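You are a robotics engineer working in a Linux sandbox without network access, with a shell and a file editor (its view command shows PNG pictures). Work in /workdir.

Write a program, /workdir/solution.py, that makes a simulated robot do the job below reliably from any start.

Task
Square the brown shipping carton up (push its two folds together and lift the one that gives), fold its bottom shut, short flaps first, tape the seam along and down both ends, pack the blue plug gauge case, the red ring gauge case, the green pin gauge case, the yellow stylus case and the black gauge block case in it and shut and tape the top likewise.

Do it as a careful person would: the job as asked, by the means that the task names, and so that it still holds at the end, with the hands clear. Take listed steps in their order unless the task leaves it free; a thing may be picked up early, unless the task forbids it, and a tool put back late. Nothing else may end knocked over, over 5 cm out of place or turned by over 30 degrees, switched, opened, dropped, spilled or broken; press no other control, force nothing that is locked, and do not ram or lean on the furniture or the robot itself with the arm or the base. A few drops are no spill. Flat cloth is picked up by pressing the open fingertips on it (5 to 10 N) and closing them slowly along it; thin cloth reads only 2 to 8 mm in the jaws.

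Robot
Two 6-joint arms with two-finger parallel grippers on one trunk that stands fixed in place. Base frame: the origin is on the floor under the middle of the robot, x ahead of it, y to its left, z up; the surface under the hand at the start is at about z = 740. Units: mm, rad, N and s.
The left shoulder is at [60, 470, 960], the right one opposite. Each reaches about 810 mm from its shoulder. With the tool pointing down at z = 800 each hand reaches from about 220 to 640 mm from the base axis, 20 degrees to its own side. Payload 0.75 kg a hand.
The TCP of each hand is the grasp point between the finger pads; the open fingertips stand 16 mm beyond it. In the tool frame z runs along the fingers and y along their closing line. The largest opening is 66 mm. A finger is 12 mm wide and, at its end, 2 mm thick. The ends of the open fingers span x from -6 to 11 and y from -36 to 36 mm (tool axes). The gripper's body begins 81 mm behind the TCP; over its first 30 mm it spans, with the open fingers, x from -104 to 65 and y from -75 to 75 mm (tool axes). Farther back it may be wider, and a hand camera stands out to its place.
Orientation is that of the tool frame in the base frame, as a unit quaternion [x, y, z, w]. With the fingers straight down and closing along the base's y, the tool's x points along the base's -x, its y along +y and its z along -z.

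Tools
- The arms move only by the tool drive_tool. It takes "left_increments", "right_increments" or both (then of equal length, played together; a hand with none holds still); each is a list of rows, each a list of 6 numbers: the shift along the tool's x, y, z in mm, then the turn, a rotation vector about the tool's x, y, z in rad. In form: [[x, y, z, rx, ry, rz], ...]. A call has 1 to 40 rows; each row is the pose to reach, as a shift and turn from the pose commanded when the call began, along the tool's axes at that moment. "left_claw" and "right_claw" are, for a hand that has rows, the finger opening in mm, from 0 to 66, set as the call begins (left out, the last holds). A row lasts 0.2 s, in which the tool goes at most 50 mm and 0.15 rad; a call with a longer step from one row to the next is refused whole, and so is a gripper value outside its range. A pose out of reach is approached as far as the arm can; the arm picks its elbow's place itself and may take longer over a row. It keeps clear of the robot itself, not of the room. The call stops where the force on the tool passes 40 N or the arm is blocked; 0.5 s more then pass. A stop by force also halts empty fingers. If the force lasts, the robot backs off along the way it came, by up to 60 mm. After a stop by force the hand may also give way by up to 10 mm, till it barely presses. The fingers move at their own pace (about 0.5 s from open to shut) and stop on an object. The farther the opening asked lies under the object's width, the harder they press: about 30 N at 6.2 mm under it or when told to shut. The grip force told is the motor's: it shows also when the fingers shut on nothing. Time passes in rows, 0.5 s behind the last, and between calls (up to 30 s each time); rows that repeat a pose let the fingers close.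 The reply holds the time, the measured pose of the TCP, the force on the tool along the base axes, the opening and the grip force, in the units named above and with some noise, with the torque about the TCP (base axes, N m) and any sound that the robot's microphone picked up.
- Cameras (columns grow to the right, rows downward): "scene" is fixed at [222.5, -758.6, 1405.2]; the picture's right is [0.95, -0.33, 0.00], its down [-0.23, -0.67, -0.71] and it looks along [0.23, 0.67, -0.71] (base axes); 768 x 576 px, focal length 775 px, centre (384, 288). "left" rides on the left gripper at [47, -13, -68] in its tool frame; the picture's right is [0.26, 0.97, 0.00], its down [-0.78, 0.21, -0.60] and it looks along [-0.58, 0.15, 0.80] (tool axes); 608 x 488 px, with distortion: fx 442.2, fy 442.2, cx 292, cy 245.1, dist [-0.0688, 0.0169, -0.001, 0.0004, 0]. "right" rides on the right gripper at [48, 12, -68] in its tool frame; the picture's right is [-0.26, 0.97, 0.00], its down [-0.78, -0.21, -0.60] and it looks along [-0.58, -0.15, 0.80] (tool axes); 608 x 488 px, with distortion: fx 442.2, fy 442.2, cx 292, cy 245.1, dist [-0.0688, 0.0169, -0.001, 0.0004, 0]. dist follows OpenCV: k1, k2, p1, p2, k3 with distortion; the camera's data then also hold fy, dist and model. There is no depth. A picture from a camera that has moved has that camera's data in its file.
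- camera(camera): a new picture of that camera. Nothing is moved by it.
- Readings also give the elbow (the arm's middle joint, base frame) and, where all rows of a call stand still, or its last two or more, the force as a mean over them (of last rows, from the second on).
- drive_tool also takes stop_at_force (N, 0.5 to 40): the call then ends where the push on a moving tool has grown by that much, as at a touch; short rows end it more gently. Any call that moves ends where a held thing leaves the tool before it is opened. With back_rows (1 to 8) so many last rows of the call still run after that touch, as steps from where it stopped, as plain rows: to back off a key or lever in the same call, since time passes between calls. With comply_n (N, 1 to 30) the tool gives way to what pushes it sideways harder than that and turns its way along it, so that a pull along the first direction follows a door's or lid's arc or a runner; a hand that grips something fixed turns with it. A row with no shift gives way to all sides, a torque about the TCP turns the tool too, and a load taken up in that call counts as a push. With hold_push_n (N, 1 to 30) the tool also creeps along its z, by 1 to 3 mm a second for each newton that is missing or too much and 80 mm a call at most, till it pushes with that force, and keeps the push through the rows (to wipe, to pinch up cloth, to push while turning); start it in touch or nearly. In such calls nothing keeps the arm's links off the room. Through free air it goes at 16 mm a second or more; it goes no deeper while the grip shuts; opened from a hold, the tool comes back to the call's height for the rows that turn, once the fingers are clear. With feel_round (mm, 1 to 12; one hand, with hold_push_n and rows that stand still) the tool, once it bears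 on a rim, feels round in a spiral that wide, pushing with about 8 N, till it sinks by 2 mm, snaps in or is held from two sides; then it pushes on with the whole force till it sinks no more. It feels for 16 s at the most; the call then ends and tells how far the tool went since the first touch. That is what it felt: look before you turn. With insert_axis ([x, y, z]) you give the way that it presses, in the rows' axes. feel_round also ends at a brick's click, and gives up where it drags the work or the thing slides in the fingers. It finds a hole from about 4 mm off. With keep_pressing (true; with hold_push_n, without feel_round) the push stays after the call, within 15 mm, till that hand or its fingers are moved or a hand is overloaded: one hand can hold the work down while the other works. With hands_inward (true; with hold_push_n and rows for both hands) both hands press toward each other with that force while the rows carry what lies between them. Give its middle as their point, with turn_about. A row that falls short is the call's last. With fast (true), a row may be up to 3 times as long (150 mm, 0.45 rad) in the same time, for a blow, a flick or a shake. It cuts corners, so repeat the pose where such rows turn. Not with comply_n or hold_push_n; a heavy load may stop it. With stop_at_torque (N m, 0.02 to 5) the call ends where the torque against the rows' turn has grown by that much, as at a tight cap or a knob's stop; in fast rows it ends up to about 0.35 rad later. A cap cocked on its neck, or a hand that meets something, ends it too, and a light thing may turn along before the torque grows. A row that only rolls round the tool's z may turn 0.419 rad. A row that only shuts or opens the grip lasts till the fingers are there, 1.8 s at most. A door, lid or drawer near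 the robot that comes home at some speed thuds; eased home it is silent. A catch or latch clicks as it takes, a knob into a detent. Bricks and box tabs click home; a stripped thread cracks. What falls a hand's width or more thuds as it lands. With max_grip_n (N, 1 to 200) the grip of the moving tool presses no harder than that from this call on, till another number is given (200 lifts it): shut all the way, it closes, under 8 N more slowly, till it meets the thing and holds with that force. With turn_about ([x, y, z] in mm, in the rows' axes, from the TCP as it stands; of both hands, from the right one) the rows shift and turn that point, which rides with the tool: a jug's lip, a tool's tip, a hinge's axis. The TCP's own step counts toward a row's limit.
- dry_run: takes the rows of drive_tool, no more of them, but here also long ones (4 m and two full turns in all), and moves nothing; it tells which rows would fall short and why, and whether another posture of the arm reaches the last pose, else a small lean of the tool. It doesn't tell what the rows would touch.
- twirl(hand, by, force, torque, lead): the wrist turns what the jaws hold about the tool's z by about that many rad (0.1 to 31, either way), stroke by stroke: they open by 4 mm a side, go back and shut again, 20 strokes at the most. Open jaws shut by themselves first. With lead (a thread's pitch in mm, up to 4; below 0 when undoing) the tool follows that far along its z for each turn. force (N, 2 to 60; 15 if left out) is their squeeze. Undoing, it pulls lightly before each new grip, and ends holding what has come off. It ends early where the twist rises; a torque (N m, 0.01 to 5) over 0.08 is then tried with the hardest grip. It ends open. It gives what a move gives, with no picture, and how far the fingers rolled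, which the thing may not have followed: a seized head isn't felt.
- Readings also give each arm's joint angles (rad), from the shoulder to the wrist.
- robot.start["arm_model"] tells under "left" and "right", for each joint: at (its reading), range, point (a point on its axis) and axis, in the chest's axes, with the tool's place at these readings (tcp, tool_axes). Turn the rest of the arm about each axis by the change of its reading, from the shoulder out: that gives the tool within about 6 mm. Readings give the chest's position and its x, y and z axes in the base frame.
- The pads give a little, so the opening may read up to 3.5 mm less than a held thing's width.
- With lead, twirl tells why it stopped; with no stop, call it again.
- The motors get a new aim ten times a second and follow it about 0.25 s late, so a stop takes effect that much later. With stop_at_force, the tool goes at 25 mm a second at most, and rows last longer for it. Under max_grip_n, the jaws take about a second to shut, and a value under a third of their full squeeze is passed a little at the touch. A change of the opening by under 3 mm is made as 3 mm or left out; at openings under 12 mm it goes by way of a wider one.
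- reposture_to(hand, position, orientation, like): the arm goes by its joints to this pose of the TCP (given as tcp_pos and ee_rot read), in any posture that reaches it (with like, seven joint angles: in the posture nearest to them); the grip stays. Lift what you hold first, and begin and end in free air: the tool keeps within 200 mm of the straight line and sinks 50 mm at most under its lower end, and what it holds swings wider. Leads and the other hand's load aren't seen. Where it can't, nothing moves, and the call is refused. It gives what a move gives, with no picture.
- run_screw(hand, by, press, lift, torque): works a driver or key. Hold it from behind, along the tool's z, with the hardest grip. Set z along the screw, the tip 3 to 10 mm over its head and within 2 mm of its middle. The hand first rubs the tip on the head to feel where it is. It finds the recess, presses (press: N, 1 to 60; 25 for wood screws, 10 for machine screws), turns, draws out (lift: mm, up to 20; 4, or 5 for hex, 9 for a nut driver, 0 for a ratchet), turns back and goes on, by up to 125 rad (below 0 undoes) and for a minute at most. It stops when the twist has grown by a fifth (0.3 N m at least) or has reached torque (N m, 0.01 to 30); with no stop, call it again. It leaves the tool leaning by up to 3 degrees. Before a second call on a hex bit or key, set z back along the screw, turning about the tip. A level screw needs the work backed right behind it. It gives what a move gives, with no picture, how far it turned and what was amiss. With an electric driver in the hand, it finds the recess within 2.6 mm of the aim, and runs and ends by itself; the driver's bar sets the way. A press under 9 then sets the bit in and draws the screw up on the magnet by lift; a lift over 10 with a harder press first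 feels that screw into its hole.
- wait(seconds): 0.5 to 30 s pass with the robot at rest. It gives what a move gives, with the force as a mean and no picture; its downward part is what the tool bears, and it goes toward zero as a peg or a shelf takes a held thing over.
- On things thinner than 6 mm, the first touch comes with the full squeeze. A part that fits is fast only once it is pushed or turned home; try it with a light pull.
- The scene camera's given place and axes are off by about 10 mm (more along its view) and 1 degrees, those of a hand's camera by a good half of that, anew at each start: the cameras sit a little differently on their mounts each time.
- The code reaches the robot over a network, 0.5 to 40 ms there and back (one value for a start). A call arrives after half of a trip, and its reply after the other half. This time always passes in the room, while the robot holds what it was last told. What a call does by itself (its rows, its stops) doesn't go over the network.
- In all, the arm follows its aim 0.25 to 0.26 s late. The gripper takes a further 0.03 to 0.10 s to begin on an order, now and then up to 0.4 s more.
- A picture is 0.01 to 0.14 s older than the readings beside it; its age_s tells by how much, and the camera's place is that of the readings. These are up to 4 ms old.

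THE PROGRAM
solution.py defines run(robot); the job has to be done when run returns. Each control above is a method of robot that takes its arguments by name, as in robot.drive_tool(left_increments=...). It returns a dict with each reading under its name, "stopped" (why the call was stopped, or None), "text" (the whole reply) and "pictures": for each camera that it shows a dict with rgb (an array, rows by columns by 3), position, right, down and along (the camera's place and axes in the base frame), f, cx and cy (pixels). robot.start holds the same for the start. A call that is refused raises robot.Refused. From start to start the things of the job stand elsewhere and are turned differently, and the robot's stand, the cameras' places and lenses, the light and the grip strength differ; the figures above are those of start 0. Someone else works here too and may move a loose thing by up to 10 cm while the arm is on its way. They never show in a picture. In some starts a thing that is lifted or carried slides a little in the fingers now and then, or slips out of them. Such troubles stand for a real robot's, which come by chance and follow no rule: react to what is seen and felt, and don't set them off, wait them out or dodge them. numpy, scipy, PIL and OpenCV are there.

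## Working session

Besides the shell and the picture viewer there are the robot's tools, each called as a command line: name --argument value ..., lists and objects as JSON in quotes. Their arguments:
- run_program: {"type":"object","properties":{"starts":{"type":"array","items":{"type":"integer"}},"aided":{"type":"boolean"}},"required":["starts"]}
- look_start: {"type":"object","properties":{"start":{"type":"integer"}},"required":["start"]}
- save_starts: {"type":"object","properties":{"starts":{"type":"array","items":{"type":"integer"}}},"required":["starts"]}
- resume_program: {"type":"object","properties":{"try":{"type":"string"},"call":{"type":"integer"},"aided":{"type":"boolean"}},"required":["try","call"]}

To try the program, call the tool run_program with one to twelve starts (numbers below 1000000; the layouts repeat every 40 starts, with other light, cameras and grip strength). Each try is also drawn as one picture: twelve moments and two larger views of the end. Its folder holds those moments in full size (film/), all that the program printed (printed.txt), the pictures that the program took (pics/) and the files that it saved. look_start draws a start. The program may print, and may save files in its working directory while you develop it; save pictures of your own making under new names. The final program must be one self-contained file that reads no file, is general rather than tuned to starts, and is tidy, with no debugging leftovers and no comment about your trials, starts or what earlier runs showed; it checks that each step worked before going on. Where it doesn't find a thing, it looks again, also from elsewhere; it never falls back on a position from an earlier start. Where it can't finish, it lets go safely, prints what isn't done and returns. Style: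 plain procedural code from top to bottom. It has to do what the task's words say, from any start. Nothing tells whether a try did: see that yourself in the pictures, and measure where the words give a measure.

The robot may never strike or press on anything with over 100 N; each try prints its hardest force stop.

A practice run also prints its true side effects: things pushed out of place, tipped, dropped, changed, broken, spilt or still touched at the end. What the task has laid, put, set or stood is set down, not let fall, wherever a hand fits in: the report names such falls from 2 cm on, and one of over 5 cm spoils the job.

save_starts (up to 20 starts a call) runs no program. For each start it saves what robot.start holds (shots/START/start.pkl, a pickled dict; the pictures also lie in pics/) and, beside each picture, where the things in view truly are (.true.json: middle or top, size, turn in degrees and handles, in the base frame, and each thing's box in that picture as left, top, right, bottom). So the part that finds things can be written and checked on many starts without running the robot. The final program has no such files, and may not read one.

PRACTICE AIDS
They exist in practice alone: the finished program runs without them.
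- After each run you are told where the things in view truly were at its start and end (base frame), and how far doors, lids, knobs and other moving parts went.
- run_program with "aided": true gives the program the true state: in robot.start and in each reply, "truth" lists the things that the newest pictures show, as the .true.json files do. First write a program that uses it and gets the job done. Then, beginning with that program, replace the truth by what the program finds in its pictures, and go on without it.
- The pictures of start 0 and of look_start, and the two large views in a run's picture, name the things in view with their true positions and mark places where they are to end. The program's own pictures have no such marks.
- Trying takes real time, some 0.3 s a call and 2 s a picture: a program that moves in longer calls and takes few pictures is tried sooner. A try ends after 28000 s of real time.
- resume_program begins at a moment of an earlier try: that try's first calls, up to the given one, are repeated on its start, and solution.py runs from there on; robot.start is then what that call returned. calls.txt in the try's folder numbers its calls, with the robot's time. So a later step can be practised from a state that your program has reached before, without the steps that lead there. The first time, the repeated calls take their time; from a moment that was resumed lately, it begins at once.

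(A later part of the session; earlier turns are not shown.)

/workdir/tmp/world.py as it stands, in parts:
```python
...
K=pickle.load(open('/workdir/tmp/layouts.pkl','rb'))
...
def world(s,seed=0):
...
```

```bash
cd /workdir; cat dev/aid.py dev/off.py; echo ------; cat tmp/det.py; echo -----; cat x.sh y.sh pr.sh last.sh tmp/tile.py; echo ----; cat tmp/world.py; cat tmp/p2.py
```

```text
"""aided-experiment helpers on top of mo.py"""
import sys,pickle,copy
sys.path.insert(0,'/workdir/dev')
import mo
from mo import *
from lib import carton_truth, OFF
np.set_printoptions(precision=1, suppress=True, linewidth=200)
LOG=[]; T={}; N=[0]; PAD=[0]
_call=mo.call
def call(name,**k):
    o=_call(name,**k); N[0]+=1
    for t in o.get('truth',[]): T[t['name'].replace('brown shipping ','')]=dict(t,n=N[0])
    LOG.append(dict(o,n=N[0],name=name,state=copy.deepcopy({k:v for k,v in S.items() if k not in('robot','now')})))
    for k in o:
        if 'out of reach' in k or 'sound' in k or 'heard' in k: print('   >>',N[0],k,o[k])
    return o
mo.call=call
def start(robot,run=None,n=None):
    begin(robot)
    for t in robot.start.get('truth',[]): T[t['name'].replace('brown shipping ','')]=dict(t,n=n or 0)
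    for h in HANDS: S[h]['offset']=OFF[h].copy() if run else np.zeros(6)
    if not run:
        for h in HANDS: restart(h)
    if run:
        l=[l for l in pickle.load(open(f'/workdir/runs/{run}/log.pkl','rb')) if l['n']==n][0]; N[0]=n
        if 'state' in l:
            for k,v in l['state'].items(): S[k]=dict(S[k],**v) if k in HANDS else v
        if 'state' not in l or l.get('stopped'):
            for h in HANDS: restart(h)
def angles():
    out=[]
    for k,t in sorted(T.items()):
        if t['n']==N[0] and 'now' in t and abs(t['now'])>3 and 'back wall' not in k and not('right wall' in k and T.get('carton left wall',{}).get('n')==N[0]): out.append(''.join(w[0] for w in k.split()[1:]).upper()+f"={t['now']:.0f}")
    try:
        C,R,th=ct(); out.append(f"M{(C+80*R[:,2]).round().astype(int)} r{np.degrees(rotvec(R@near_axes(R).T)).round().astype(int)}")
    except Exception as e: pass
    return ' '.join(out)
def near_axes(R): return np.where(np.abs(R)>=np.abs(R).max(0),np.sign(R),0)
def ct(): return carton_truth(S['now']['truth'])
def show(tag='',hs=HANDS):
    s=f'#{N[0]} {tag}'
    for h in hs:
        (p,R),(g,G)=pose(h),goal(h); t=S[h]['tip']
        s+=f" {h[0]}{(p+R@t).round().astype(int)} e{(p+R@t-g-G@t).round().astype(int)} F{np.array(S['now'][h+'_ft_force']).round().astype(int)}"
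    print(s,(S['now']['stopped'] or '')[11:70],'|',angles())
def mv(tag='',**k):
    r=move(**k); show(tag,[h for h in HANDS if k.get(h)]); return r
def pic(*cs):
    for c in cs: call('camera',camera=c)
def save(): pickle.dump(LOG,open('log.pkl','wb')); print(' '*PAD[0])
def at(tip,R,push=(0,0,0),pt=(2,0,16)): return np.asarray(tip,float)-R@pt,R,np.asarray(push,float)
def lean(toward,deg,x): return frame(-Z*np.cos(rad(deg))-unit(toward)*np.sin(rad(deg)),x)
def look(h,eye,to,up=Z):
    Mp=np.array([47.4,12.5*SIDE[h],-67.7]); a=unit([-0.577,-0.153*SIDE[h],0.803]); d=unit([-0.776,-0.205*SIDE[h],-0.597])
    R=frame(unit(np.array(to,float)-eye),up)@frame(a,d).T
    return np.array(eye,float)-R@Mp,R
def cframe():
    """middle, u (leftwards), w (away), carton axes"""
    C,R,th=ct(); u=-R[:,0].copy(); u[2]=0; u=unit(u)
    if u[1]<0: u=-u
    return C+80*R[:,2],u,np.cross(u,Z),R
def boxes(carton=True):
    th=S['things']
    th['table']=(np.array([500,0,640.]),np.eye(3),np.array([900,1500,100.]))
    th['plate']=(np.array([0,0,783.]),np.eye(3),np.array([195,700,50.]))
    for k,n,top in (('tray','grey outgoing tray',778),('gun','red tape gun',798)):
        if n in T and T[n]['centre'][2]<780:
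            t=T[n]; th[k]=(np.r_[t['centre'][:2],740],rot(Z,rad(t['yaw'])),np.r_[np.array(t['size'][:2])/2,top-740])
    th['card']=(np.array([720,-170,873.]),rot(Y,rad(37)),np.array([5,220,170.]))
    if carton:
        C,R,_=ct(); th['carton']=(C+80*R[:,2],R,np.array([120,132,85.]))
def go(tag,h,pose_,**k):
    r=travel(h,*pose_,**k); show(tag,[h]); return r
ROLLER=np.array([-12.,-33,258])
def gun_in_hand():
    t=T['red tape gun']; p,R=pose('right')
    if t['n']!=N[0]: return 'gun unseen'
    c,h=R.T@(np.array(t['centre'])-p),R.T@(np.array(t['handles'][0])-p)
    return f"gun c{c.round()} h{h.round()} w{S['now']['right_gripper_width']}"
def roller(c,s,lam,push=(0,0,0)):
    l=rad(lam); z=-Z*np.cos(l)-s*np.sin(l)
    return at(c,frame(z,np.cross(s,Z)),push,ROLLER)
PIVOT=np.array([0,0,11.5])
def gun(c,s,lam,push=(0,0,0)):
    beta,length,side=S.get('gun',(28,247,0))
    l=rad(lam); push=np.asarray(push,float); n=np.cross(s,Z)
    a=-Z*np.cos(l)-s*np.sin(l); f=s*np.cos(l)-Z*np.sin(l)
    arm=length*a+33*f+side*n; k=np.cross(a,f)
    m=(np.cross(arm,-push)+np.cross(112*a-12*f,-4*Z))@k/1000
    rock=rad(S.get('slop',3)*np.tanh(m/0.2)+S.get('give',2.7)*m)
    R=rot(k,-rock)@frame(a*np.cos(rad(beta))-n*np.sin(rad(beta)),n)
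    S['right']['tip']=PIVOT+R.T@arm; S['right']['load']=(4,PIVOT+R.T@(112*a-12*f))
    return np.asarray(c,float)-arm-R@PIVOT,R,push
def gun_truth():
    t=T['red tape gun']
    p,R=pose('right'); c,h=np.array(t['centre']),np.array(t['handles'][0])
    d=c-h; y=R[:,1]-(R[:,1]@d)*d/(d@d); d=unit(d); y=unit(y); ang=np.arctan2(17,89)
    a=d*np.cos(ang)-y*np.sin(ang); gy=d*np.sin(ang)+y*np.cos(ang)
    r=c+141*a-52*gy; P=p+R@PIVOT; n=np.cross(gy,a); al=R.T@a
    return r,np.degrees(np.arcsin(-al[1])),(np.degrees(np.arctan2(al[0],al[2])),(r-P)@a,(r-P)@n)
def true_roller():
    if T['red tape gun']['n']!=N[0]: return 'gun unseen'
    r,rock,g=gun_truth()
    return f"roller{r.round()} rock {rock:.1f} {np.round(g)} w{S['now']['right_gripper_width']}"
def want():
    p,R=goal('right'); return (p+R@S['right']['tip']).round()
def step(*way,**k):
    move(right=list(way),**dict(dict(speed=6,turn=0.05),**k)); print(f'#{N[0]} want',want(),'F',np.round(S['now']['right_ft_force']),true_roller(),'|',angles()[-32:])
"""offline access to logged pictures"""
import sys,pickle; sys.path.insert(0,'/workdir/dev')
import mo,see
from see import *
np.set_printoptions(precision=2,suppress=True,linewidth=200)
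class Rb: start={}
def load(run,errors=None):
    L=pickle.load(open(f'/workdir/runs/{run}/log.pkl','rb')); V=[]; T={}
    begin(Rb)
    if errors is not None:
        for h,e in zip(HANDS,errors): trust(h,e)
    for l in L:
        S['now'].update(l)
        for t in l.get('truth',[]): T[t['name'].replace('brown shipping ','')]=t
        for c in l.get('pictures',{}):
            if c!='scene':
                see.call=lambda *a,**k:l
                v=snap(c); v.update(n=l['n'],truth=dict(T),now=l.get('truth'),width=S['now'][c+'_gripper_width']); V.append(v)
    return V,T
def masks(V):
    for h in HANDS:
        S[h]['clear']=cv2.erode(np.uint8(np.sort([v['rgb'].max(axis=2) for v in V if v['hand']==h],axis=0)[-2]>90)*255,np.ones((7,7)))
------
import sys,time,glob; sys.path.insert(0,'/workdir/dev')
from off import *
from lib import carton_truth
np.set_printoptions(precision=1,suppress=True,linewidth=200)
def white(V):
    for h in HANDS:
        px=np.vstack([v['rgb'][::8,::8].reshape(-1,3) for v in V if v['hand']==h]).astype(float)
        px=px[px.max(axis=1)<250]; px=px[px[:,2]>np.percentile(px[:,2],75)]
        w=np.median(px/px[:,1:2],axis=0); S[h]['white']=np.float32(w)
def wrap(a,p): return (a+p/2)%p-p/2
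if __name__=='__main__':
  for run in sys.argv[1:]:
    E,P=pickle.load(open(f'/workdir/tmp/cal_{run}.pkl','rb')); V,T=load(run,E); masks(V); white(V); t0=time.time()
    C,Rc,_=carton_truth(list({**t,'name':t['name']} for t in T.values())); u=-Rc[:,0]; w=Rc[:,1]
    G=lambda z:grid((100,-900),(800,500),3.,z)
    out=run[4:]+' '
    wh=overview(V,'white',G(740.)); edge=100+3*np.argmax(wh[:,100:400].mean(axis=1)>0.35); out+=f'edge {edge} '
    g,s=search(overview(V,'brown',G(750.)),G(0.),flat_shape,rad(np.arange(-60,61,5))); x,q=fit(V,'brown',flat_shape,g,np.array([20,20,.2]))
    d=np.r_[x[:2],0]-(C-80*u); out+=f'flat s{s:.2f} q{q:.2f} {d@w:.1f} {d@u:.1f} {np.degrees(x[2]-np.arctan2(w[1],w[0])):.1f} |'
    t=T['red tape gun']; o=t['centre']+rot(Z,rad(t['yaw']))@[35,9,0]
    g,s=search(overview(V,'red',G(790.)),G(0.),gun_shape,rad(np.arange(-180,180,6))); x,q=fit(V,'red',gun_shape,g,np.array([20,20,.2]))
    out+=f"gun s{s:.2f} q{q:.2f} {x[:2]-o[:2]} {np.degrees(x[2])-t['yaw']:.1f} |"
    t=T['grey outgoing tray']; g,s=search(overview(V,'grey',G(752.))*(G(0.)[...,0]>edge),G(0.),tray_shape,rad(np.arange(-90,90,3))); out+=f"tray s{s:.2f} {g[:2]-t['centre'][:2]} {wrap(np.degrees(g[2])-t['yaw']-90,180):.0f}\n      "
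    for c in CASES:
        t=[t for k,t in T.items() if k.startswith(c) and 'case' in k][0]; Gc=grid(g-260,g+260,2.,744.+CASES[c][2])
        gg,s=search(overview(V,c,Gc)*(Gc[...,0]>edge),Gc,case_shape(c),rad(np.arange(-90,90,6))); x,q=fit(V,c,case_shape(c),gg,np.array([10,10,.2]))
        out+=f"{c} s{s:.2f} q{q:.2f} {x[:2]-t['centre'][:2]} {wrap(np.degrees(x[2])-t['yaw']-(90 if c!='black' else 0),90 if c=='red' else 180):.0f} |"
    print(out,'t%.0f'%(time.time()-t0),flush=True)
-----
#!/bin/bash
cat /workdir/dev/head.py - > /workdir/solution.py
#!/bin/bash
# usage: y.sh [run n] <<E body E
( echo "import sys; sys.path.insert(0,'/workdir/dev')
from aid import *
def run(robot):
    start(robot${1:+,'$1',$2})
    try: main()
    finally: save()"; cat ) > /workdir/solution.py
#!/bin/bash
cat ${1:-$(/workdir/last.sh)}/printed.txt | sed 's/gun\[[^|]*//; s/ *$//' | cut -c1-${2:-230}
#!/bin/bash
ls -d /workdir/runs/*_start* | sort | tail -1
import sys, cv2, numpy as np
# tile.py out cols width files...
out=sys.argv[1]; cols=int(sys.argv[2]); W=int(sys.argv[3]); ims=[]
for f in sys.argv[4:]:
    im=cv2.imread(f); H=int(W*0.78)
    s=min(W/im.shape[1],H/im.shape[0])
    r=cv2.resize(im,None,fx=s,fy=s,interpolation=cv2.INTER_AREA if s<1 else cv2.INTER_CUBIC)
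    c=np.zeros((H,W,3),np.uint8); c[:min(H,r.shape[0]),:min(W,r.shape[1])]=r[:H,:W]
    cv2.putText(c,f.split('/')[-1][:-4],(4,16),0,0.5,(0,255,255),1)
    ims.append(c)
while len(ims)%cols: ims.append(np.zeros_like(ims[0]))
cv2.imwrite(out,np.vstack([np.hstack(ims[i:i+cols]) for i in range(0,len(ims),cols)]))
----
import sys,pickle; sys.path.insert(0,'/workdir/dev')
from ways import *
from lib import carton_truth
np.set_printoptions(precision=2,suppress=True,linewidth=200)
K=pickle.load(open('/workdir/tmp/layouts.pkl','rb'))
class Rb: start={}
def world(s,seed=0):
    begin(Rb); S['gun']=(26,253,0); T=K[s]; rng=np.random.default_rng(s+100*seed)
    S['now'].update(left_gripper_width=66,right_gripper_width=66)
    C,R,th=carton_truth(list(T.values())); u=-R[:,0]; w=R[:,1]
    x=np.r_[(C-80*u)[:2],np.arctan2(w[1],w[0]),rad(2),np.zeros(4)]
    S['edge']=C[0]-200; note_room(C[0]+165); S['rests on']='side'; S['cases']={}
    for c in CASES:
        t=[t for k,t in T.items() if k.startswith(c) and 'case' in k][0]
        S['cases'][c]=np.r_[t['centre'][:2],rad(t['yaw']+(90 if c!='black' else 0))],744.; note_case(c,*S['cases'][c])
    if 'grey outgoing tray' in T: t=T['grey outgoing tray']; tr=np.r_[t['centre'][:2],rad(t['yaw']+90)]
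    else:
        b=S['cases']['black'][0]; A=rot(Z,b[2]+np.pi/2); tr=np.r_[b[:2]+A[:2,1]*40,b[2]+np.pi/2]
    S['tray']=tr; note_tray(tr)
    if 'red tape gun' in T:
        t=T['red tape gun']; g=np.r_[(t['centre']+rot(Z,rad(t['yaw']))@[35,9,0])[:2],rad(t['yaw'])]; note_gun(g)
    else:
        while 1:
            a=rad(rng.uniform(-15,15)); g=np.r_[(C+[25,-355,0]+np.r_[rng.uniform(-40,40),rng.uniform(-25,25),0]+rot(Z,a)@[35,9,0])[:2],a]; note_gun(g)
            if distances(outline(x,131,197),[k for k in S['things'] if k!='gun']).min()>4: break
    S['gun place']=g
    return x
from world import *
import time
def why(ways,op=66):
    names=[n for n,b in S['things'].items() if n not in('carton','table') for _ in b]; best=(99,)
    for h,l in ways.items():
        for i,p in enumerate(l):
            q=ik(h,*p[:2]); M=np.r_[q-LIMITS[:,0],LIMITS[:,1]-q]; best=min(best,(round(100*M.min()),h[0],i,'-+'[M.argmin()//6]+str(M.argmin()%6+1)))
            B=balls(h,q,op); D=distances(B[:,:3],('carton','table'))-B[:,3:]; a,b=np.unravel_index(D.argmin(),D.shape); best=min(best,(round(D.min()),h[0],i,names[b]+str(a)))
    return best
if __name__=='__main__':
 for s in map(int,sys.argv[1:]):
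    x=world(s); t0=time.time(); out=f'{s} M{x[:2].round()} {np.degrees(x[2]):.0f} '
    for yaws in ([x[2]],rad([-8,0,8])):
        opts=[(np.hypot(dx,dy)/40+2*bool(dx or dy)+shift/60+abs(t-22)/4,(np.r_[x[0]+dx,x[1]+dy,a,x[3:]],shift,t)) for dx in range(-150,61,15) for dy in range(-60,61,10) for shift in (0,60,120) for t in (18,26) for a in yaws]
        o=choose(opts,lambda o:flat_rooms(x,*o),10)
        out+=(f'd{(o[0]-x)[:2]} y{np.degrees(o[0][2]):.0f} sh{o[1]} t{o[2]} room {min(flat_rooms(x,*o)):.0f} {why(squaring(*o,[2,45,70,90,138],off=10))} | ' if o else 'NONE | ')
        if o and min(flat_rooms(x,*o))>5: break
    print(out,'t%.0f'%(time.time()-t0),flush=True)
```

View /workdir/start0/pics/000_scene.png

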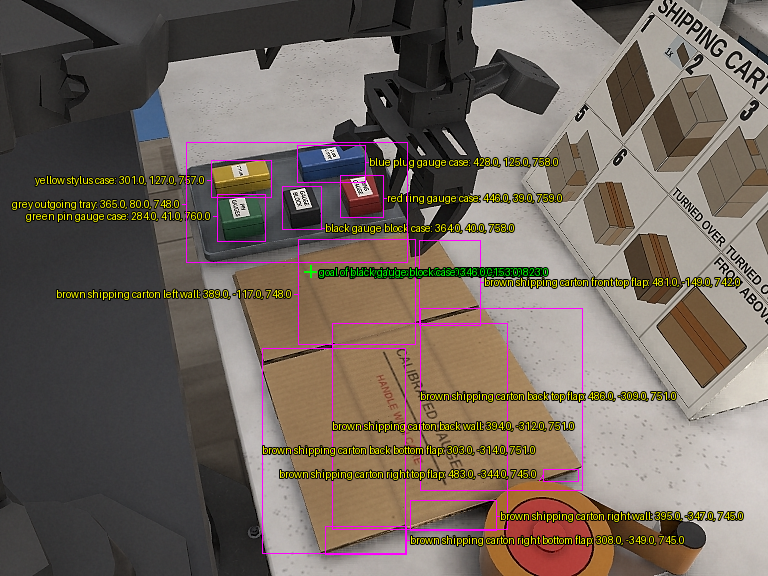

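```bash
cd /workdir; for r in 020 026 031 032 043 044 055; do echo "=== $r"; sed -n '6,$p' runs/${r}_*/solution.py | cut -c1-220; done; grep -n "def carton_truth" -A25 dev/lib.py
```

```text
=== 020
    finally: b.save(); print(' '*1500)
def main(b):
    b.resume('015_start38',11)
    u=Y; C=np.array([410,-100,743.5])
    def RL(a): a=rad(a); return frame(-Z*np.cos(a)-u*np.sin(a),u)
    def RR(a): a=rad(a); return frame(-Z*np.cos(a)-u*np.sin(a),-u)
    L=lambda p,a=27:(p-RL(a)@[-5,0,13],RL(a))
    Rt=lambda p,a=0:(p-RR(a)@[-8,0,6],RR(a))
    FL=C+118*u
    def pose(t,k=None):
        s=np.interp(t,[45,60],[38,90]); d=-u*np.cos(rad(t))+Z*np.sin(rad(t))
        k=np.interp(t,[45,70,85,100,120],[8,12,22,22,10]) if k is None else k
        return L(FL-u*(s+6)-Z*np.interp(t,[45,60],[5,-2])-X*10,np.interp(t,[50,70],[27,45])), Rt(C-u*(115+s)+d*(163-k),np.interp(t,[20,80],[0,27]))
    t0=45
    for t in (60,70,80,86):
        P=[pose(x) for x in np.linspace(t0,t,4)[1:]]; t0=t
        b.path(left=[p[0] for p in P],right=[p[1] for p in P],v=10,tag=str(t))
    b.pic('scene')
    b.by('left',[0,20,0],v=5); b.by('left',[0,20,40],v=10); b.by('left',[0,120,80])
    for t in (100,120,135,148,135,120,105,90,80):
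        P=[pose(x)[1] for x in np.linspace(t0,t,4)[1:]]; t0=t
        b.path(right=P,v=12,tag=str(t))
        if t==148: b.pic('scene')
    b.by('right',[0,-20,40])
    b.pic('left','right','scene'); print(b.angles())
=== 026
    finally: save()
def main():
    mv(right=[(goal('right')[0]+[0,-60,60],goal('right')[1])])
    pic('scene')
    M,u,w,_=cframe()
    def pinch(M,ang,bend,back=0):
        T=rot(u,rad(ang)); B=rot(u,rad(ang+bend))
        z=B@w
        return M+T@(-50.5*w+81.7*Z)-z*(35+back),frame(z,-u)
    def low(ang): return 740+130.5*np.sin(rad(ang))+83.5*np.cos(rad(ang))
    for a in (0,45,90):
        p,R=pinch(M,a,20*(1-a/90)); print(ik('right',p,R),ik('right',p,R@rot(Z,np.pi)))
    mv(right=[(pinch(M,0,20,90)[0]+Z*60,pinch(M,0,20)[1])],by_joints=True,right_claw=60)
    mv(right=[pinch(M,0,20,90),pinch(M,0,20)],speed=15)
    pic('scene')
    mv(right=[pinch(M,0,20)],right_claw=0,hold=4); print(S['now']['right_gripper_width'])
    for a in (15,30,50,70,90):
        m=M+u*150*a/90-w*10*a/90; m[2]=low(a)
        mv(str(a),right=[pinch(m,a,20*(1-a/90))],speed=10,turn=0.07)
    pic('scene')
    mv(right=[goal('right')],right_claw=30,hold=3)
    mv(right=[pinch(m,90,0,100)])
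    pic('scene')
=== 031
    finally: save()
def main():
    pic('scene')
    M,u,w,_=cframe(); boxes()
    H=M+Z*47
    def tip(h,a,r=48,out=0):
        o=u if h=='left' else -u
        d=Z*np.cos(rad(a))-o*np.sin(rad(a)); n=o*np.cos(rad(a))+Z*np.sin(rad(a))
        t=np.interp(a,[0,90,160,175],[25,20,12,3])
        R=frame(-Z-o*np.tan(rad(t))+w*np.tan(rad(20)),-w)
        return at(H+o*116.7+d*r+n*(3+out)+w*20,R,pt=(6,-34*np.sign(R[:,1]@o),16))
    def both(*a,**k): return {h:[tip(h,b,**k) for b in a] for h in HANDS}
    mv(**both(60))
    for top,wait in ((164,0),(164,20),(178,0),(178,20)):
        mv(f'{top} {wait}',**both(90,115,140,152,top),speed=10)
        if wait: call('wait',seconds=wait); show()
        mv(**both(140,110,80,60),speed=10)
    call('wait',seconds=25); show()
    mv(**both(20,r=110))
    pic('scene')
=== 032
    finally: save()
def main():
    pic('scene')
    M,u,w,_=cframe(); boxes()
    mv(right=[goal('right')],right_claw=0,left=[goal('left')],left_claw=0,hold=2)
    H=M+Z*50.5
    def tip(h,a,r=60,out=0):
        o=-w if h=='left' else w
        d=Z*np.cos(rad(a))-o*np.sin(rad(a)); n=o*np.cos(rad(a))+Z*np.sin(rad(a))
        R=lean(u-0.5*w,45,-u) if h=='left' else lean(-u,30,u)
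        return at(H+o*81.7+d*r+n*(3+out)+u*(5 if h=='left' else -5),R)
    def both(*a,**k): return {h:[tip(h,b,**k) for b in a] for h in HANDS}
    for h in HANDS: go('',h,tip(h,0,60,35))
    for a in (0,20,45,70,85,95,102):
        if not mv(str(a),**both(a),speed=10): break
    pic('scene')
    for n in (0,1,2,6):
        if n: mv(**both(70,85,102),speed=10)
        for i in range(n): call('wait',seconds=30)
        show()
        mv(f'after {n}',**both(70,40),speed=10)
    mv(**both(20,r=110,out=20))
    pic('scene')
=== 043
    finally: save()
def main():
    pic('scene'); S['slop']=6.5; S['give']=0.8
    M,u,w,_=cframe(); s=-u; top=M+Z*52.3
    M,u,w,_=cframe(); s=-u; top=M+Z*52.3; E=top+s*118.5; B=top-s*118.5
    print(B)
    step(gun(B-s*13-Z*40,s,14,1*s))
    for f in (2,4,6):
        step(gun(B-s*13-Z*40,s,14,f*s),hold=1)
    pic('scene')
    step(gun(B-s*13-Z*25,s,15,6*s+2*Z))
    step(gun(B-s*13-Z*5,s,18,6*s+2*Z))
    step(gun(B-s*12+Z*6,s,20,3*s+2*Z))
    step(gun(B-s*5+Z*13,s,22,2*s+1*Z))
    step(gun(B+s*5+Z*12,s,25,2*s-3*Z))
    step(gun(B+s*25+Z*12,s,30,2*s-6*Z))
    step(gun(top+Z*12,s,40,2*s-6*Z),speed=10)
    pic('scene')
    step(gun(E+Z*12-s*15,s,58,-6*Z+2*s),speed=10)
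    for a in (0,45,90):
        n=Z*np.cos(rad(a))+s*np.sin(rad(a)); t=s*np.cos(rad(a))-Z*np.sin(rad(a))
        step(gun(E+n*13,s,60,-4*n+2*t),speed=4)
    for d,f in ((12,5),(25,6),(50,6)):
        step(gun(E+s*13-Z*d,s,60,-f*s-1*Z))
    for lam in (45,33):
        step(gun(E+s*13-Z*50,s,lam,-4*s),speed=15)
    step(gun(E+s*60-Z*50,s,30))
    step(gun(E+s*100,s,50),gun(E+s*130+w*70-Z*50,s,70),speed=15)
    p,R=goal('left'); mv(left=[(p+Z*40,R)],speed=10,left_claw=66)
    go('','left',look('left',B+u*170+Z*130-w*40,B,Z))
    pic('scene','left')
=== 044
    finally: save()
def main():
    pic('scene')
    M,u,w,_=cframe(); boxes(); S['things']['carton']=(M-Z*40,_,np.array([120,92,85.]))
    s=-Y; Nn=np.array([590,-520,740.])
    step(gun(Nn+Z*150-X*60,s,30),gun(Nn+Z*60-X*30,s,7),speed=15)
    print(pose('right')[1].round(2).tolist())
    P0=pose('right')[0]+pose('right')[1]@PIVOT; print(P0)
    S['right']['load']=(2,PIVOT)
    way=[]
    for g in (0,15,30,45,60,75,90):
        a=rad(g); P=np.array([595,-487,740.])-260*(np.sin(a)*X-np.cos(a)*Z)+29*(np.cos(a)*X+np.sin(a)*Z)*min(1,g/15)
        t=rad(25-15*g/90); R=frame(-Z*np.cos(t)+X*np.sin(t),-X)
        if g==0: step((P-R@PIVOT+Z*25-X*10,R)); continue
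        step((P-R@PIVOT,R),speed=10)
    S['right'].update(load=None,tip=np.array([2.,0,16]))
    mv(right=[goal('right')],right_claw=50,hold=3)
    p,R=goal('right'); mv(right=[(p+Z*100,R)])
    print(T['red tape gun']['centre'],T['red tape gun']['yaw'])
    pic('scene')
    M,u,w,_=cframe(); A=M-Z*12
    def tool(h,pitch,roll):
        o=u if h=='left' else -u
        return rot(np.cross(o,Z),rad(pitch))@rot(u,rad(roll))@frame(-o,Z)
    def both(A,pitch,roll,f,gap=0):
        return {h:at(A+o*(118.5+gap),tool(h,pitch,roll),-o*f,(3,0,16)) for h,o in(('left',u),('right',-u))}
    for sg in (1,-1):
        print(sg,[[round(margin(h,*both(A+Z*90,0,sg*r,0)[h][:2]),2) for r in(0,45,90,135,180)] for h in HANDS])
=== 055
    finally: save()
def main():
    pic('scene'); boxes()
    def two(*ws,**k):
        move(**{h:[w_[h] for w_ in ws] for h in HANDS},**dict(dict(speed=15,turn=0.1),**k))
    M,u,w,_=cframe(); S['things']['carton']=(M-Z*40,_,np.array([120,85,92.])[[0,2,1]])
    C=M[:2]
    for (hw,hz),(dw,dz) in (((83.5,91.7),(40,55)),((91.7,83.5),(-8,48))):
        def both(a,lift,f,gap=0,pitch=11):
            G=rot(u,-rad(a)); c=np.r_[C,740+lift+hw*np.sin(rad(a))+hz*np.cos(rad(a))]
            return {h:at(c+G@(dw*w+dz*Z)+o*(119+gap),rot(u,rad(105-a))@lean(o,90-pitch,o),-o*f,(3,0,16)) for h,o in(('left',u),('right',-u))}
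        for h in HANDS: travel(h,*both(0,0,0,20)[h][:2],**{h+'_claw':40})
        two(both(0,0,0,3),both(0,0,8),hold=2)
        two(*[both(a,10,8) for a in (0,15,30,45,60,75,90)],both(90,-1,8))
        two(both(90,0,0,20)); show()
        pic('scene')
        M,u,w,_=cframe(); S['things']['carton']=(np.r_[C,830],frame(Z,u),np.array([120,92,92.]))
    go('','left',at([330,150,980],frame(-Z,-X))[:2])
    R=frame(-Z,u)
    go('','right',at(np.r_[M[:2],960]+u*28,R)[:2],right_claw=0)
    pic('scene','right')
    def rel(tag):
        M,u,w,_=cframe(); p,R=pose('right'); d=p+R@[0,0,16]-M
        print(N[0],tag,'u %.1f w %.1f z %.0f'%(d@u,d@w,d[2]+M[2]),'yaw %.1f'%np.degrees(np.arctan2(R[:,0]@w,R[:,0]@u)),'F',np.round(S['now']['right_ft_force']),angles())
    def to(du,dw,z,**k):
        move(right=[at(np.r_[M[:2],z]+u*du+w*dw,R,pt=(0,0,16))],speed=8,**k); rel(f'{du} {dw} {z} {k}')
    for z in (840,800,760): to(28,0,z)
    pic('scene','right')
    for c in (0,40,66):
        to(28,0,760,right_claw=c); to(28,25,760); to(28,-25,760)
    to(70,-20,760); to(-15,-20,760)
    pic('scene','right')
103:def carton_truth(things):
104-    """origin = middle of the front wall's inner face; columns: a (to the right wall), b (to the top), c (to the back wall)"""
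105-    T={t['name'].replace('brown shipping carton','').strip():t for t in things if 'carton' in t['name']}
106-    th=None
107-    for k in ('left wall','right wall','back wall'):
108-        if k in T: th=rad(T[k]['now'] if k!='back wall' else 180-T[k]['now'])
109-    def model(th):
110-        d=np.array([np.cos(th),0,np.sin(th)]); n=np.array([np.sin(th),0,-np.cos(th)])
111-        Wl={'front':(np.zeros(3),Z),'right':(115*X+80*d,-n),'back':(160*d,-Z),'left':(-115*X+80*d,n)}
112-        A=[];B=[]
113-        for k,t in T.items():
114-            w=k.split()
115-            if k=='': A.append(-1.5*Z);B.append(t['centre'])
116-            elif k=='inside': pass
117-            elif w[1]=='wall': m,i=Wl[w[0]]; A.append(m-1.5*i);B.append(t['centre'])
118-            else:
119-                m,i=Wl[w[0]]; s=1 if w[1]=='top' else -1; f=rad(t['now'])
120-                pv=m-1.5*i+s*Y*(50.5 if w[0] in('front','back') else 47)
121-                A+=[pv,pv+40*(np.cos(f)*s*Y+np.sin(f)*i)]; B+=[t['pivot'],t['centre']]
122-        A=np.array(A);B=np.array(B,float)
123-        U,S,V=np.linalg.svd((B-B.mean(0)).T@(A-A.mean(0))); R=U@np.diag([1,1,np.linalg.det(U@V)])@V
124-        p=B.mean(0)-R@A.mean(0)
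125-        return np.abs(A@R.T+p-B).max(),p,R,th
126-    if th is None: return min((model(t) for t in rad(np.arange(0,130,1.))),key=lambda r:r[0])[1:]
127-    return model(th)[1:]
128-Bot.ct=lambda s: carton_truth(s.o['truth'])
```

```bash
cd /workdir; sed -n '7,$p' runs/015_*/solution.py | cut -c1-220; cut -c1-220 runs/015_*/printed.txt | head -20; cut -c1-200 runs/020_*/printed.txt | head -20; head -5 runs/058_start47/calls.txt; sed -n '7,$p' runs/011_*/solution.py | cut -c1-220;  sed -n '7,$p' runs/037_*/solution.py | cut -c1-220
```

```text
def main(b):
    b.path(left=[([400,150,950],frame(-Z,Y))],right=[([400,-400,950],frame(-Z,-Y))])
    b.pic('right','scene')
    C,R,th=b.ct(); C[2]=743.5; u=-R[:,0]; u[2]=0; u=unit(u)
    def RL(a): a=rad(a); return frame(-Z*np.cos(a)-u*np.sin(a),u)
    def RR(a): a=rad(a); return frame(-Z*np.cos(a)-u*np.sin(a),-u)
    L=lambda p,a=27:(p-RL(a)@[-5,0,13],RL(a))
    Rt=lambda p,a=0:(p-RR(a)@[-8,0,6],RR(a))
    FL=C+118*u; FR=C-278*u+Z*6
    b.path(left=[L(FL+u*10+Z*40)],right=[Rt(FR-u*10+Z*70)])
    b.path(left=[L(FL+u*10-Z*7)],right=[Rt(FR-u*10-Z*7)],v=12)
    b.path(left=[L(FL-u*18-Z*6)],right=[Rt(FR+u*20-Z*2)],v=8,hold=2)
    def pose(t):
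        s=130*(1-np.cos(rad(min(t,90)))); d=-u*np.cos(rad(t))+Z*np.sin(rad(t))
        k=np.interp(t,[0,12,35],[20,20,8])
        return L(FL-u*(s+k-2)-Z*5), Rt(C-u*(115+s)+d*(163-k),np.interp(t,[20,100],[0,25]))
    t0=2
    for t in (8,14,25,45,70,90,100):
        P=[pose(x) for x in np.linspace(t0,t,4)[1:]]; t0=t
        b.path(left=[p[0] for p in P],right=[p[1] for p in P],v=6 if t<30 else 12,tag=str(t))
        if t in(14,45,100): b.pic('scene')
    b.pic('left','right','scene')
#1  l p[397 151 953] e[-3  1  3] r[0 0 0] F[-6  6 -2] w66  | #1  r p[ 398 -397  955] e[-2  3  5] r[ 1 -1  0] F[0 0 3] w66  | ton[ 410 -100  742] y-90.0 t0 gun[ 435 -470  769] y0.0 t0
#4  l p[410  40 796] e[0 2 4] r[0 0 0] F[-4  3  1] w66  | #4  r p[ 411 -394  831] e[1 2 6] r[1 0 0] F[2 0 2] w66  | ton[ 410 -100  742] y-90.0 t0 gun[ 435 -470  769] y0.0 t0
#5  l p[409  38 758] e[-1 -1 12] r[0 0 0] F[-8 12 15] w66  | #5  r p[ 413 -390  757] e[3 6 9] r[ 1 -1  0] F[-3 -1 14] w66  | ton[ 410 -100  742] y-90.0 t0 gun[ 434 -471  769] y0.0 t0
#6  l p[422  20 759] e[12 10 12] r[ 0 -1  0] F[-8 25 18] w66  | #6  r p[ 412 -384  757] e[  2 -18   4] r[0 0 0] F[ -5 -23   9] w66  | ton[ 407 -102  743] y-89.0 t0 gun[ 434 -471  769] y0.0 t0
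#7 8 l p[424  21 759] e[14 12 11] r[ 0 -1  0] F[-8 23 16] w66  | #7 8 r p[ 407 -384  759] e[ -3 -18 -11] r[-1  1 -1] F[  2 -19  -3] w66  | ton[ 407 -102  743] y-91.0 t1 gun[ 434 -471  769] y0.0 t0
#8 14 l p[424  20 759] e[14 13 11] r[ 0 -1  0] F[-8 26 18] w66  | #8 14 r p[ 406 -384  773] e[ -4 -17 -11] r[-1  2 -2] F[  3 -17  -3] w66  | LW=7 RW=7 ton[ 407 -102  743] y-91.0 t1 gun[ 434 -471  769] y0.0 t0
#10 25 l p[425  17 759] e[15 12 11] r[ 0 -1  0] F[-8 22 16] w66  | #10 25 r p[ 404 -381  802] e[ -6 -10 -11] r[ 0  2 -2] F[ 1 -9 -4] w66  | LW=18 RW=18 ton[ 407 -106  743] y-91.0 t1 gun[ 434 -471  769] y0.0 t0
#11 45 l p[426  -5 759] e[16 11 11] r[ 0 -1  0] F[-8 22 13] w66  | #11 45 r p[ 407 -379  850] e[ -3  -9 -10] r[ 0  2 -2] F[ 1 -7 -1] w66  | LW=37 RW=37 ton[ 408 -129  743] y-91.0 t1 gun[ 434 -471  769] y0.0 t0
#13 70 l p[430 -49 759] e[20 14 12] r[ 0 -1  0] F[-7 25 15] w66  | #13 70 r p[ 411 -369  895] e[  1 -10  -2] r[ 0  0 -2] F[ 1 -8  6] w66  | LW=64 RW=63 ton[ 412 -174  743] y-91.0 t1
  !! reach left 600.6848559320821
                                                                                                                                                                                                                            
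Traceback (most recent call last):
  File "solution.py", line 5, in run
    try: main(b)
         ~~~~^^^
  File "solution.py", line 26, in main
#12 60 l p[416 -52 759] e[16 15  6] r[ 1 -1  0] F[-7 27 16] w66  | #12 60 r p[ 408 -399  878] e[ -2 -12  -6] r[ 0  1 -1] F[  1 -10   5] w66  | LW=52 RW=52 ton[ 403 -177  744] y-89.0 t1 gun[ 434 -471  
#13 70 l p[417 -58 759] e[17  7  7] r[ 0 -1  1] F[ 3 14 11] w66  | #13 70 r p[ 411 -371  901] e[ 1 -9  7] r[0 0 0] F[ -5 -10  10] w66  | LW=67 RW=67 ton[ 404 -185  745] y-89.0 t1
#14 80 l p[417 -58 758] e[17  7  7] r[ 0 -1  1] F[ 3 11  8] w66  | #14 80 r p[ 411 -344  911] e[ 1 -9 16] r[ 0 -1  1] F[-11 -11  21] w66  | LW=77 RW=77 ton[ 404 -186  745] y-88.0 t2
#15 86 l p[417 -58 758] e[17  7  7] r[ 0 -1  1] F[ 3 10  8] w66  | #15 86 r p[ 411 -326  915] e[ 1 -6 21] r[ 0 -1  1] F[-12 -10  25] w66  | LW=84 RW=84 ton[ 405 -186  745] y-88.0 t2
#17  l p[406 -50 758] e[ 6 -5  7] r[-1  0  1] F[ 7 -9  4] w66  | LW=82 RW=82 ton[ 403 -185  742] y-87.0 t0
#18  l p[398 -25 775] e[ -2   0 -17] r[1 1 0] F[ 5 -5 -4] w66  | LW=82 RW=82 ton[ 403 -185  742] y-87.0 t0
#19  l p[401  90 860] e[  1  -4 -11] r[0 1 0] F[ 5 -4 -3] w66  | LW=82 RW=82 ton[ 403 -185  742] y-87.0 t0
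#20 100 r p[ 410 -283  915] e[ 0  2 24] r[ 2 -1  2] F[-10  -2  26] w66  | LW=97 RW=97 ton[ 403 -185  742] y-87.0 t0
#21 120 r p[ 411 -234  888] e[ 1 -1  3] r[1 0 0] F[-6 -6  1] w66  | LW=119 RW=119 ton[ 405 -183  742] y-87.0 t0
#22 135 r p[ 410 -203  865] e[ 0 -1  4] r[1 0 0] F[-6 -6  1] w66  | LW=133 RW=133 ton[ 405 -182  742] y-87.0 t0
#23 148 r p[ 416 -185  855] e[ 6 -5 21] r[ 1 -1  1] F[ -8 -13  21] w66  | LW=135 RW=135 ton[ 410 -163  742] y-87.0 t0
#25 135 r p[ 409 -200  848] e[ -1   1 -12] r[-1  1  0] F[ 7  6 -1] w66  | LW=133 RW=133 ton[ 410 -163  742] y-87.0 t0
#26 120 r p[ 408 -231  874] e[ -2   2 -11] r[0 1 0] F[ 6  6 -1] w66  | LW=118 RW=118 ton[ 410 -162  742] y-87.0 t0
#27 105 r p[ 409 -270  882] e[-1  2 -9] r[0 1 0] F[ 6  5 -1] w66  | LW=105 RW=105 ton[ 410 -162  742] y-87.0 t0
#28 90 r p[ 409 -307  885] e[-1  2 -8] r[0 1 0] F[ 6  5 -2] w66  | LW=93 RW=93 ton[ 410 -162  742] y-87.0 t0
#29 80 r p[ 408 -333  886] e[-2  2 -9] r[0 1 0] F[ 6  4 -2] w66  | LW=83 RW=83 ton[ 410 -162  742] y-87.0 t0
#30  r p[ 407 -352  923] e[ -3   2 -11] r[0 1 0] F[ 1  1 -3] w66  | LW=81 RW=81 ton[ 410 -162  742] y-87.0 t0
LW=81 RW=81 ton[ 410 -162  742] y-87.0 t0
                                                                                                                                                                                                        
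1 0.8 s reposture_to
2 1.5 s reposture_to
3 5.2 s drive_tool
4 9.6 s drive_tool
5 13.1 s drive_tool
def main(b):
    t=rad(10); D=frame(-Z*np.cos(t)+X*np.sin(t),-X)
    e=look('left',[420,130,960],[410,-200,830])
    b.path(left=[e],right=[([335,-487,880],D)])
    b.pic('right','scene')
    b.fine('right',[335,-487,830],D)
    b.fine('right',[335,-487,768],D,v=15)
    b.claw('right',0,hold=4); print(b.o['right_finger_force'])
    b.by('right',[10,0,60],v=8)
    b.by('right',[30,0,60],v=8)
    b.by('right',[30,0,60],v=8)
    b.by('right',[0,0,100],v=15)
    b.pic('right','left')
    print(b.call('wait',seconds=2)['right_mean force'],b.T['red tape gun'])
    b.go('right',[420,-330,1080],frame(-Z,-X),w=0.06,v=20)
    b.pic('right','left','scene')
    print(b.T['red tape gun'], b.q('right'))
def main():
    pic('scene')
    M,u,w,_=cframe(); boxes()
    S['things']['carton']=(M-Z*10,_,np.array([120,120,85.]))
    RL=lean(u,50,-u); top=M+Z*54
    go('','left',at(top+Z*70,RL),left_claw=66)
    mv(left=[at(top+Z*40,RL),at(top,RL,-12*Z,(8,0,16))],speed=8,hold=2)
    RL=lean(Y,55,-Y)
    mv(left=[at(top-Y*85,RL,-12*Z-7*Y,(8,0,16))],speed=8,hold=2)
    p,R=goal('left'); mv(left=[(p+Z*70,R)],speed=10)
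    pic('scene')
    M,u,w,_=cframe(); top=M+Z*54; S['things']['carton']=(M-Z*10,_,np.array([120,120,85.]))
    D=frame(-Z*np.cos(rad(10))+X*np.sin(rad(10)),-X)
    go('','right',([333,-488,850],D),right_claw=66)
    mv(right=[([333,-487,779],D)],speed=15)
    mv(right=[goal('right')],right_claw=0,hold=4)
    S['right']['load']=(2,np.zeros(3))
    mv(right=[([345,-488,838],D),([375,-488,898],D),([405,-488,958],D)],speed=8)
    S['right']['load']=(4,np.array([0,0,150.]))
    mv(right=[([405,-488,1060],D)],speed=15,turn=0.05)
    s=-u
    mv(right=[gun(top+Z*60+s*220,s,10)],speed=15,turn=0.05)
    pic('scene'); print(true_roller())
    RL=lean(u,45,-u)
    go('','left',at(top+u*75+Z*70,RL),left_claw=66)
    mv(left=[at(top+u*75+Z*40,RL),at(top+u*75,RL,-12*Z,(8,0,16))],speed=8,hold=2)
    pic('scene')
    M,u,w,_=cframe(); s=-u; top=M+Z*52.3; E=top+s*118.5
    def step(*way,**k):
        mv(right=list(way),**dict(dict(speed=6,turn=0.05),**k)); print('     want',want(),true_roller())
    def want():
        p,R=goal('right'); return (p+R@S['right']['tip']).round()
    step(gun(top+Z*50+s*130,s,25),gun(top+Z*40+s*20,s,25),speed=15)
    step(gun(top+Z*12+s*20,s,25),gun(top+Z*12+s*20,s,25,-5*Z),hold=2)
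    step(gun(E+Z*12-s*30,s,52,-5*Z+2*s))
    for a in (0,45,90):
        n=Z*np.cos(rad(a))+s*np.sin(rad(a)); t=s*np.cos(rad(a))-Z*np.sin(rad(a))
        step(gun(E+n*12+s*4,s,58,-3*n+2*t),speed=4)
    for d,f in ((10,2),(20,3),(30,4),(40,5),(50,5)):
        step(gun(E+s*12-Z*d,s,58,-f*s-2*Z))
    pic('scene')
    for lam in (45,35,28):
        step(gun(E+s*12-Z*50,s,lam,-4*s),speed=15)
    step(gun(E+s*60-Z*50,s,25))
    step(gun(E+s*150+Z*20,s,10),speed=15)
    pic('scene')
```

```bash
cd /workdir/tmp; cat > l3.py <<'E'
from world import *
for s in range(40):
    x=world(s); T=K[s]
    print(s,x[:2].round(),round(np.degrees(x[2])),'gun' ,(S['gun place'][:2].round(),round(np.degrees(S['gun place'][2]))) if 'red tape gun' in T else '-', 'tray',S['tray'][:2].round(),round(np.degrees(S['tray'][2])))
E
python3 l3.py
```

```text
0 [ 392. -232.] 2 gun - tray [365.  80.] -1
1 [ 510. -130.] 0 gun - tray [530. 210.] 0
2 [488. -78.] -16 gun - tray [412. 254.] 181
3 [ 434. -196.] -3 gun (array([ 473., -457.]), 11) tray [398. 173.] 85
4 [ 524. -247.] 18 gun - tray [488. 119.] 1
5 [ 432. -183.] -16 gun - tray [480. 160.] 0
6 [ 382. -252.] -8 gun - tray [412. 112.] -15
7 [ 514. -279.] 10 gun (array([ 533., -543.]), -4) tray [525.  62.] 5
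8 [ 350. -110.] 7 gun - tray [349. 260.] -19
9 [ 450. -165.] -20 gun (array([ 581., -427.]), -4) tray [398. 213.] 86
10 [ 354. -302.] -4 gun - tray [331.  49.] 9
11 [ 387. -238.] 2 gun (array([ 424., -499.]), -14) tray [379. 116.] 8
12 [ 471. -230.] 11 gun - tray [465. 104.] 8
13 [ 449. -275.] -30 gun (array([ 575., -565.]), 4) tray [485.  67.] -2
14 [ 469. -221.] 3 gun - tray [476. 116.] 2
15 [ 413. -317.] -11 gun (array([ 476., -602.]), -2) tray [371.  74.] -88
16 [ 471. -234.] -18 gun - tray [483. 105.] -1
17 [ 388. -213.] 6 gun - tray [377. 104.] 4
18 [ 460. -292.] -12 gun (array([ 551., -577.]), 6) tray [478.  54.] -6
19 [ 437. -221.] 15 gun - tray [419. 155.] 8
20 [ 444. -288.] -7 gun - tray [419.  51.] 0
21 [ 364. -290.] 8 gun - tray [362.  73.] 13
22 [ 481. -208.] 18 gun (array([ 525., -458.]), 14) tray [541. 168.] 86
23 [ 443. -275.] -3 gun - tray [525. 125.] -84
24 [ 394. -159.] -7 gun - tray [370. 169.] 2
25 [ 335. -225.] -7 gun - tray [380. 110.] 0
26 [ 359. -243.] 14 gun - tray [385. 119.] 6
27 [282. -82.] -23 gun (array([ 381., -329.]), -9) tray [330. 260.] 0
28 [ 460. -180.] 0 gun - tray [480. 160.] 0
29 [ 336. -222.] -24 gun (array([ 392., -521.]), -6) tray [380. 110.] 0
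30 [ 360. -130.] 0 gun - tray [339. 221.] -5
31 [ 420. -171.] -2 gun - tray [367. 154.] 174
32 [ 342. -245.] 4 gun - tray [375. 119.] -4
33 [ 457. -193.] 11 gun (array([ 475., -446.]), 3) tray [395. 165.] 0
34 [394. -83.] -10 gun - tray [429. 259.] 178
35 [ 451. -145.] 3 gun - tray [480. 210.] 0
36 [ 410. -238.] 1 gun - tray [431. 114.] 0
37 [ 437. -146.] -2 gun - tray [384. 183.] 185
38 [ 410. -180.] 0 gun - tray [430. 160.] 0
39 [ 410. -180.] 0 gun - tray [430. 160.] 0
```

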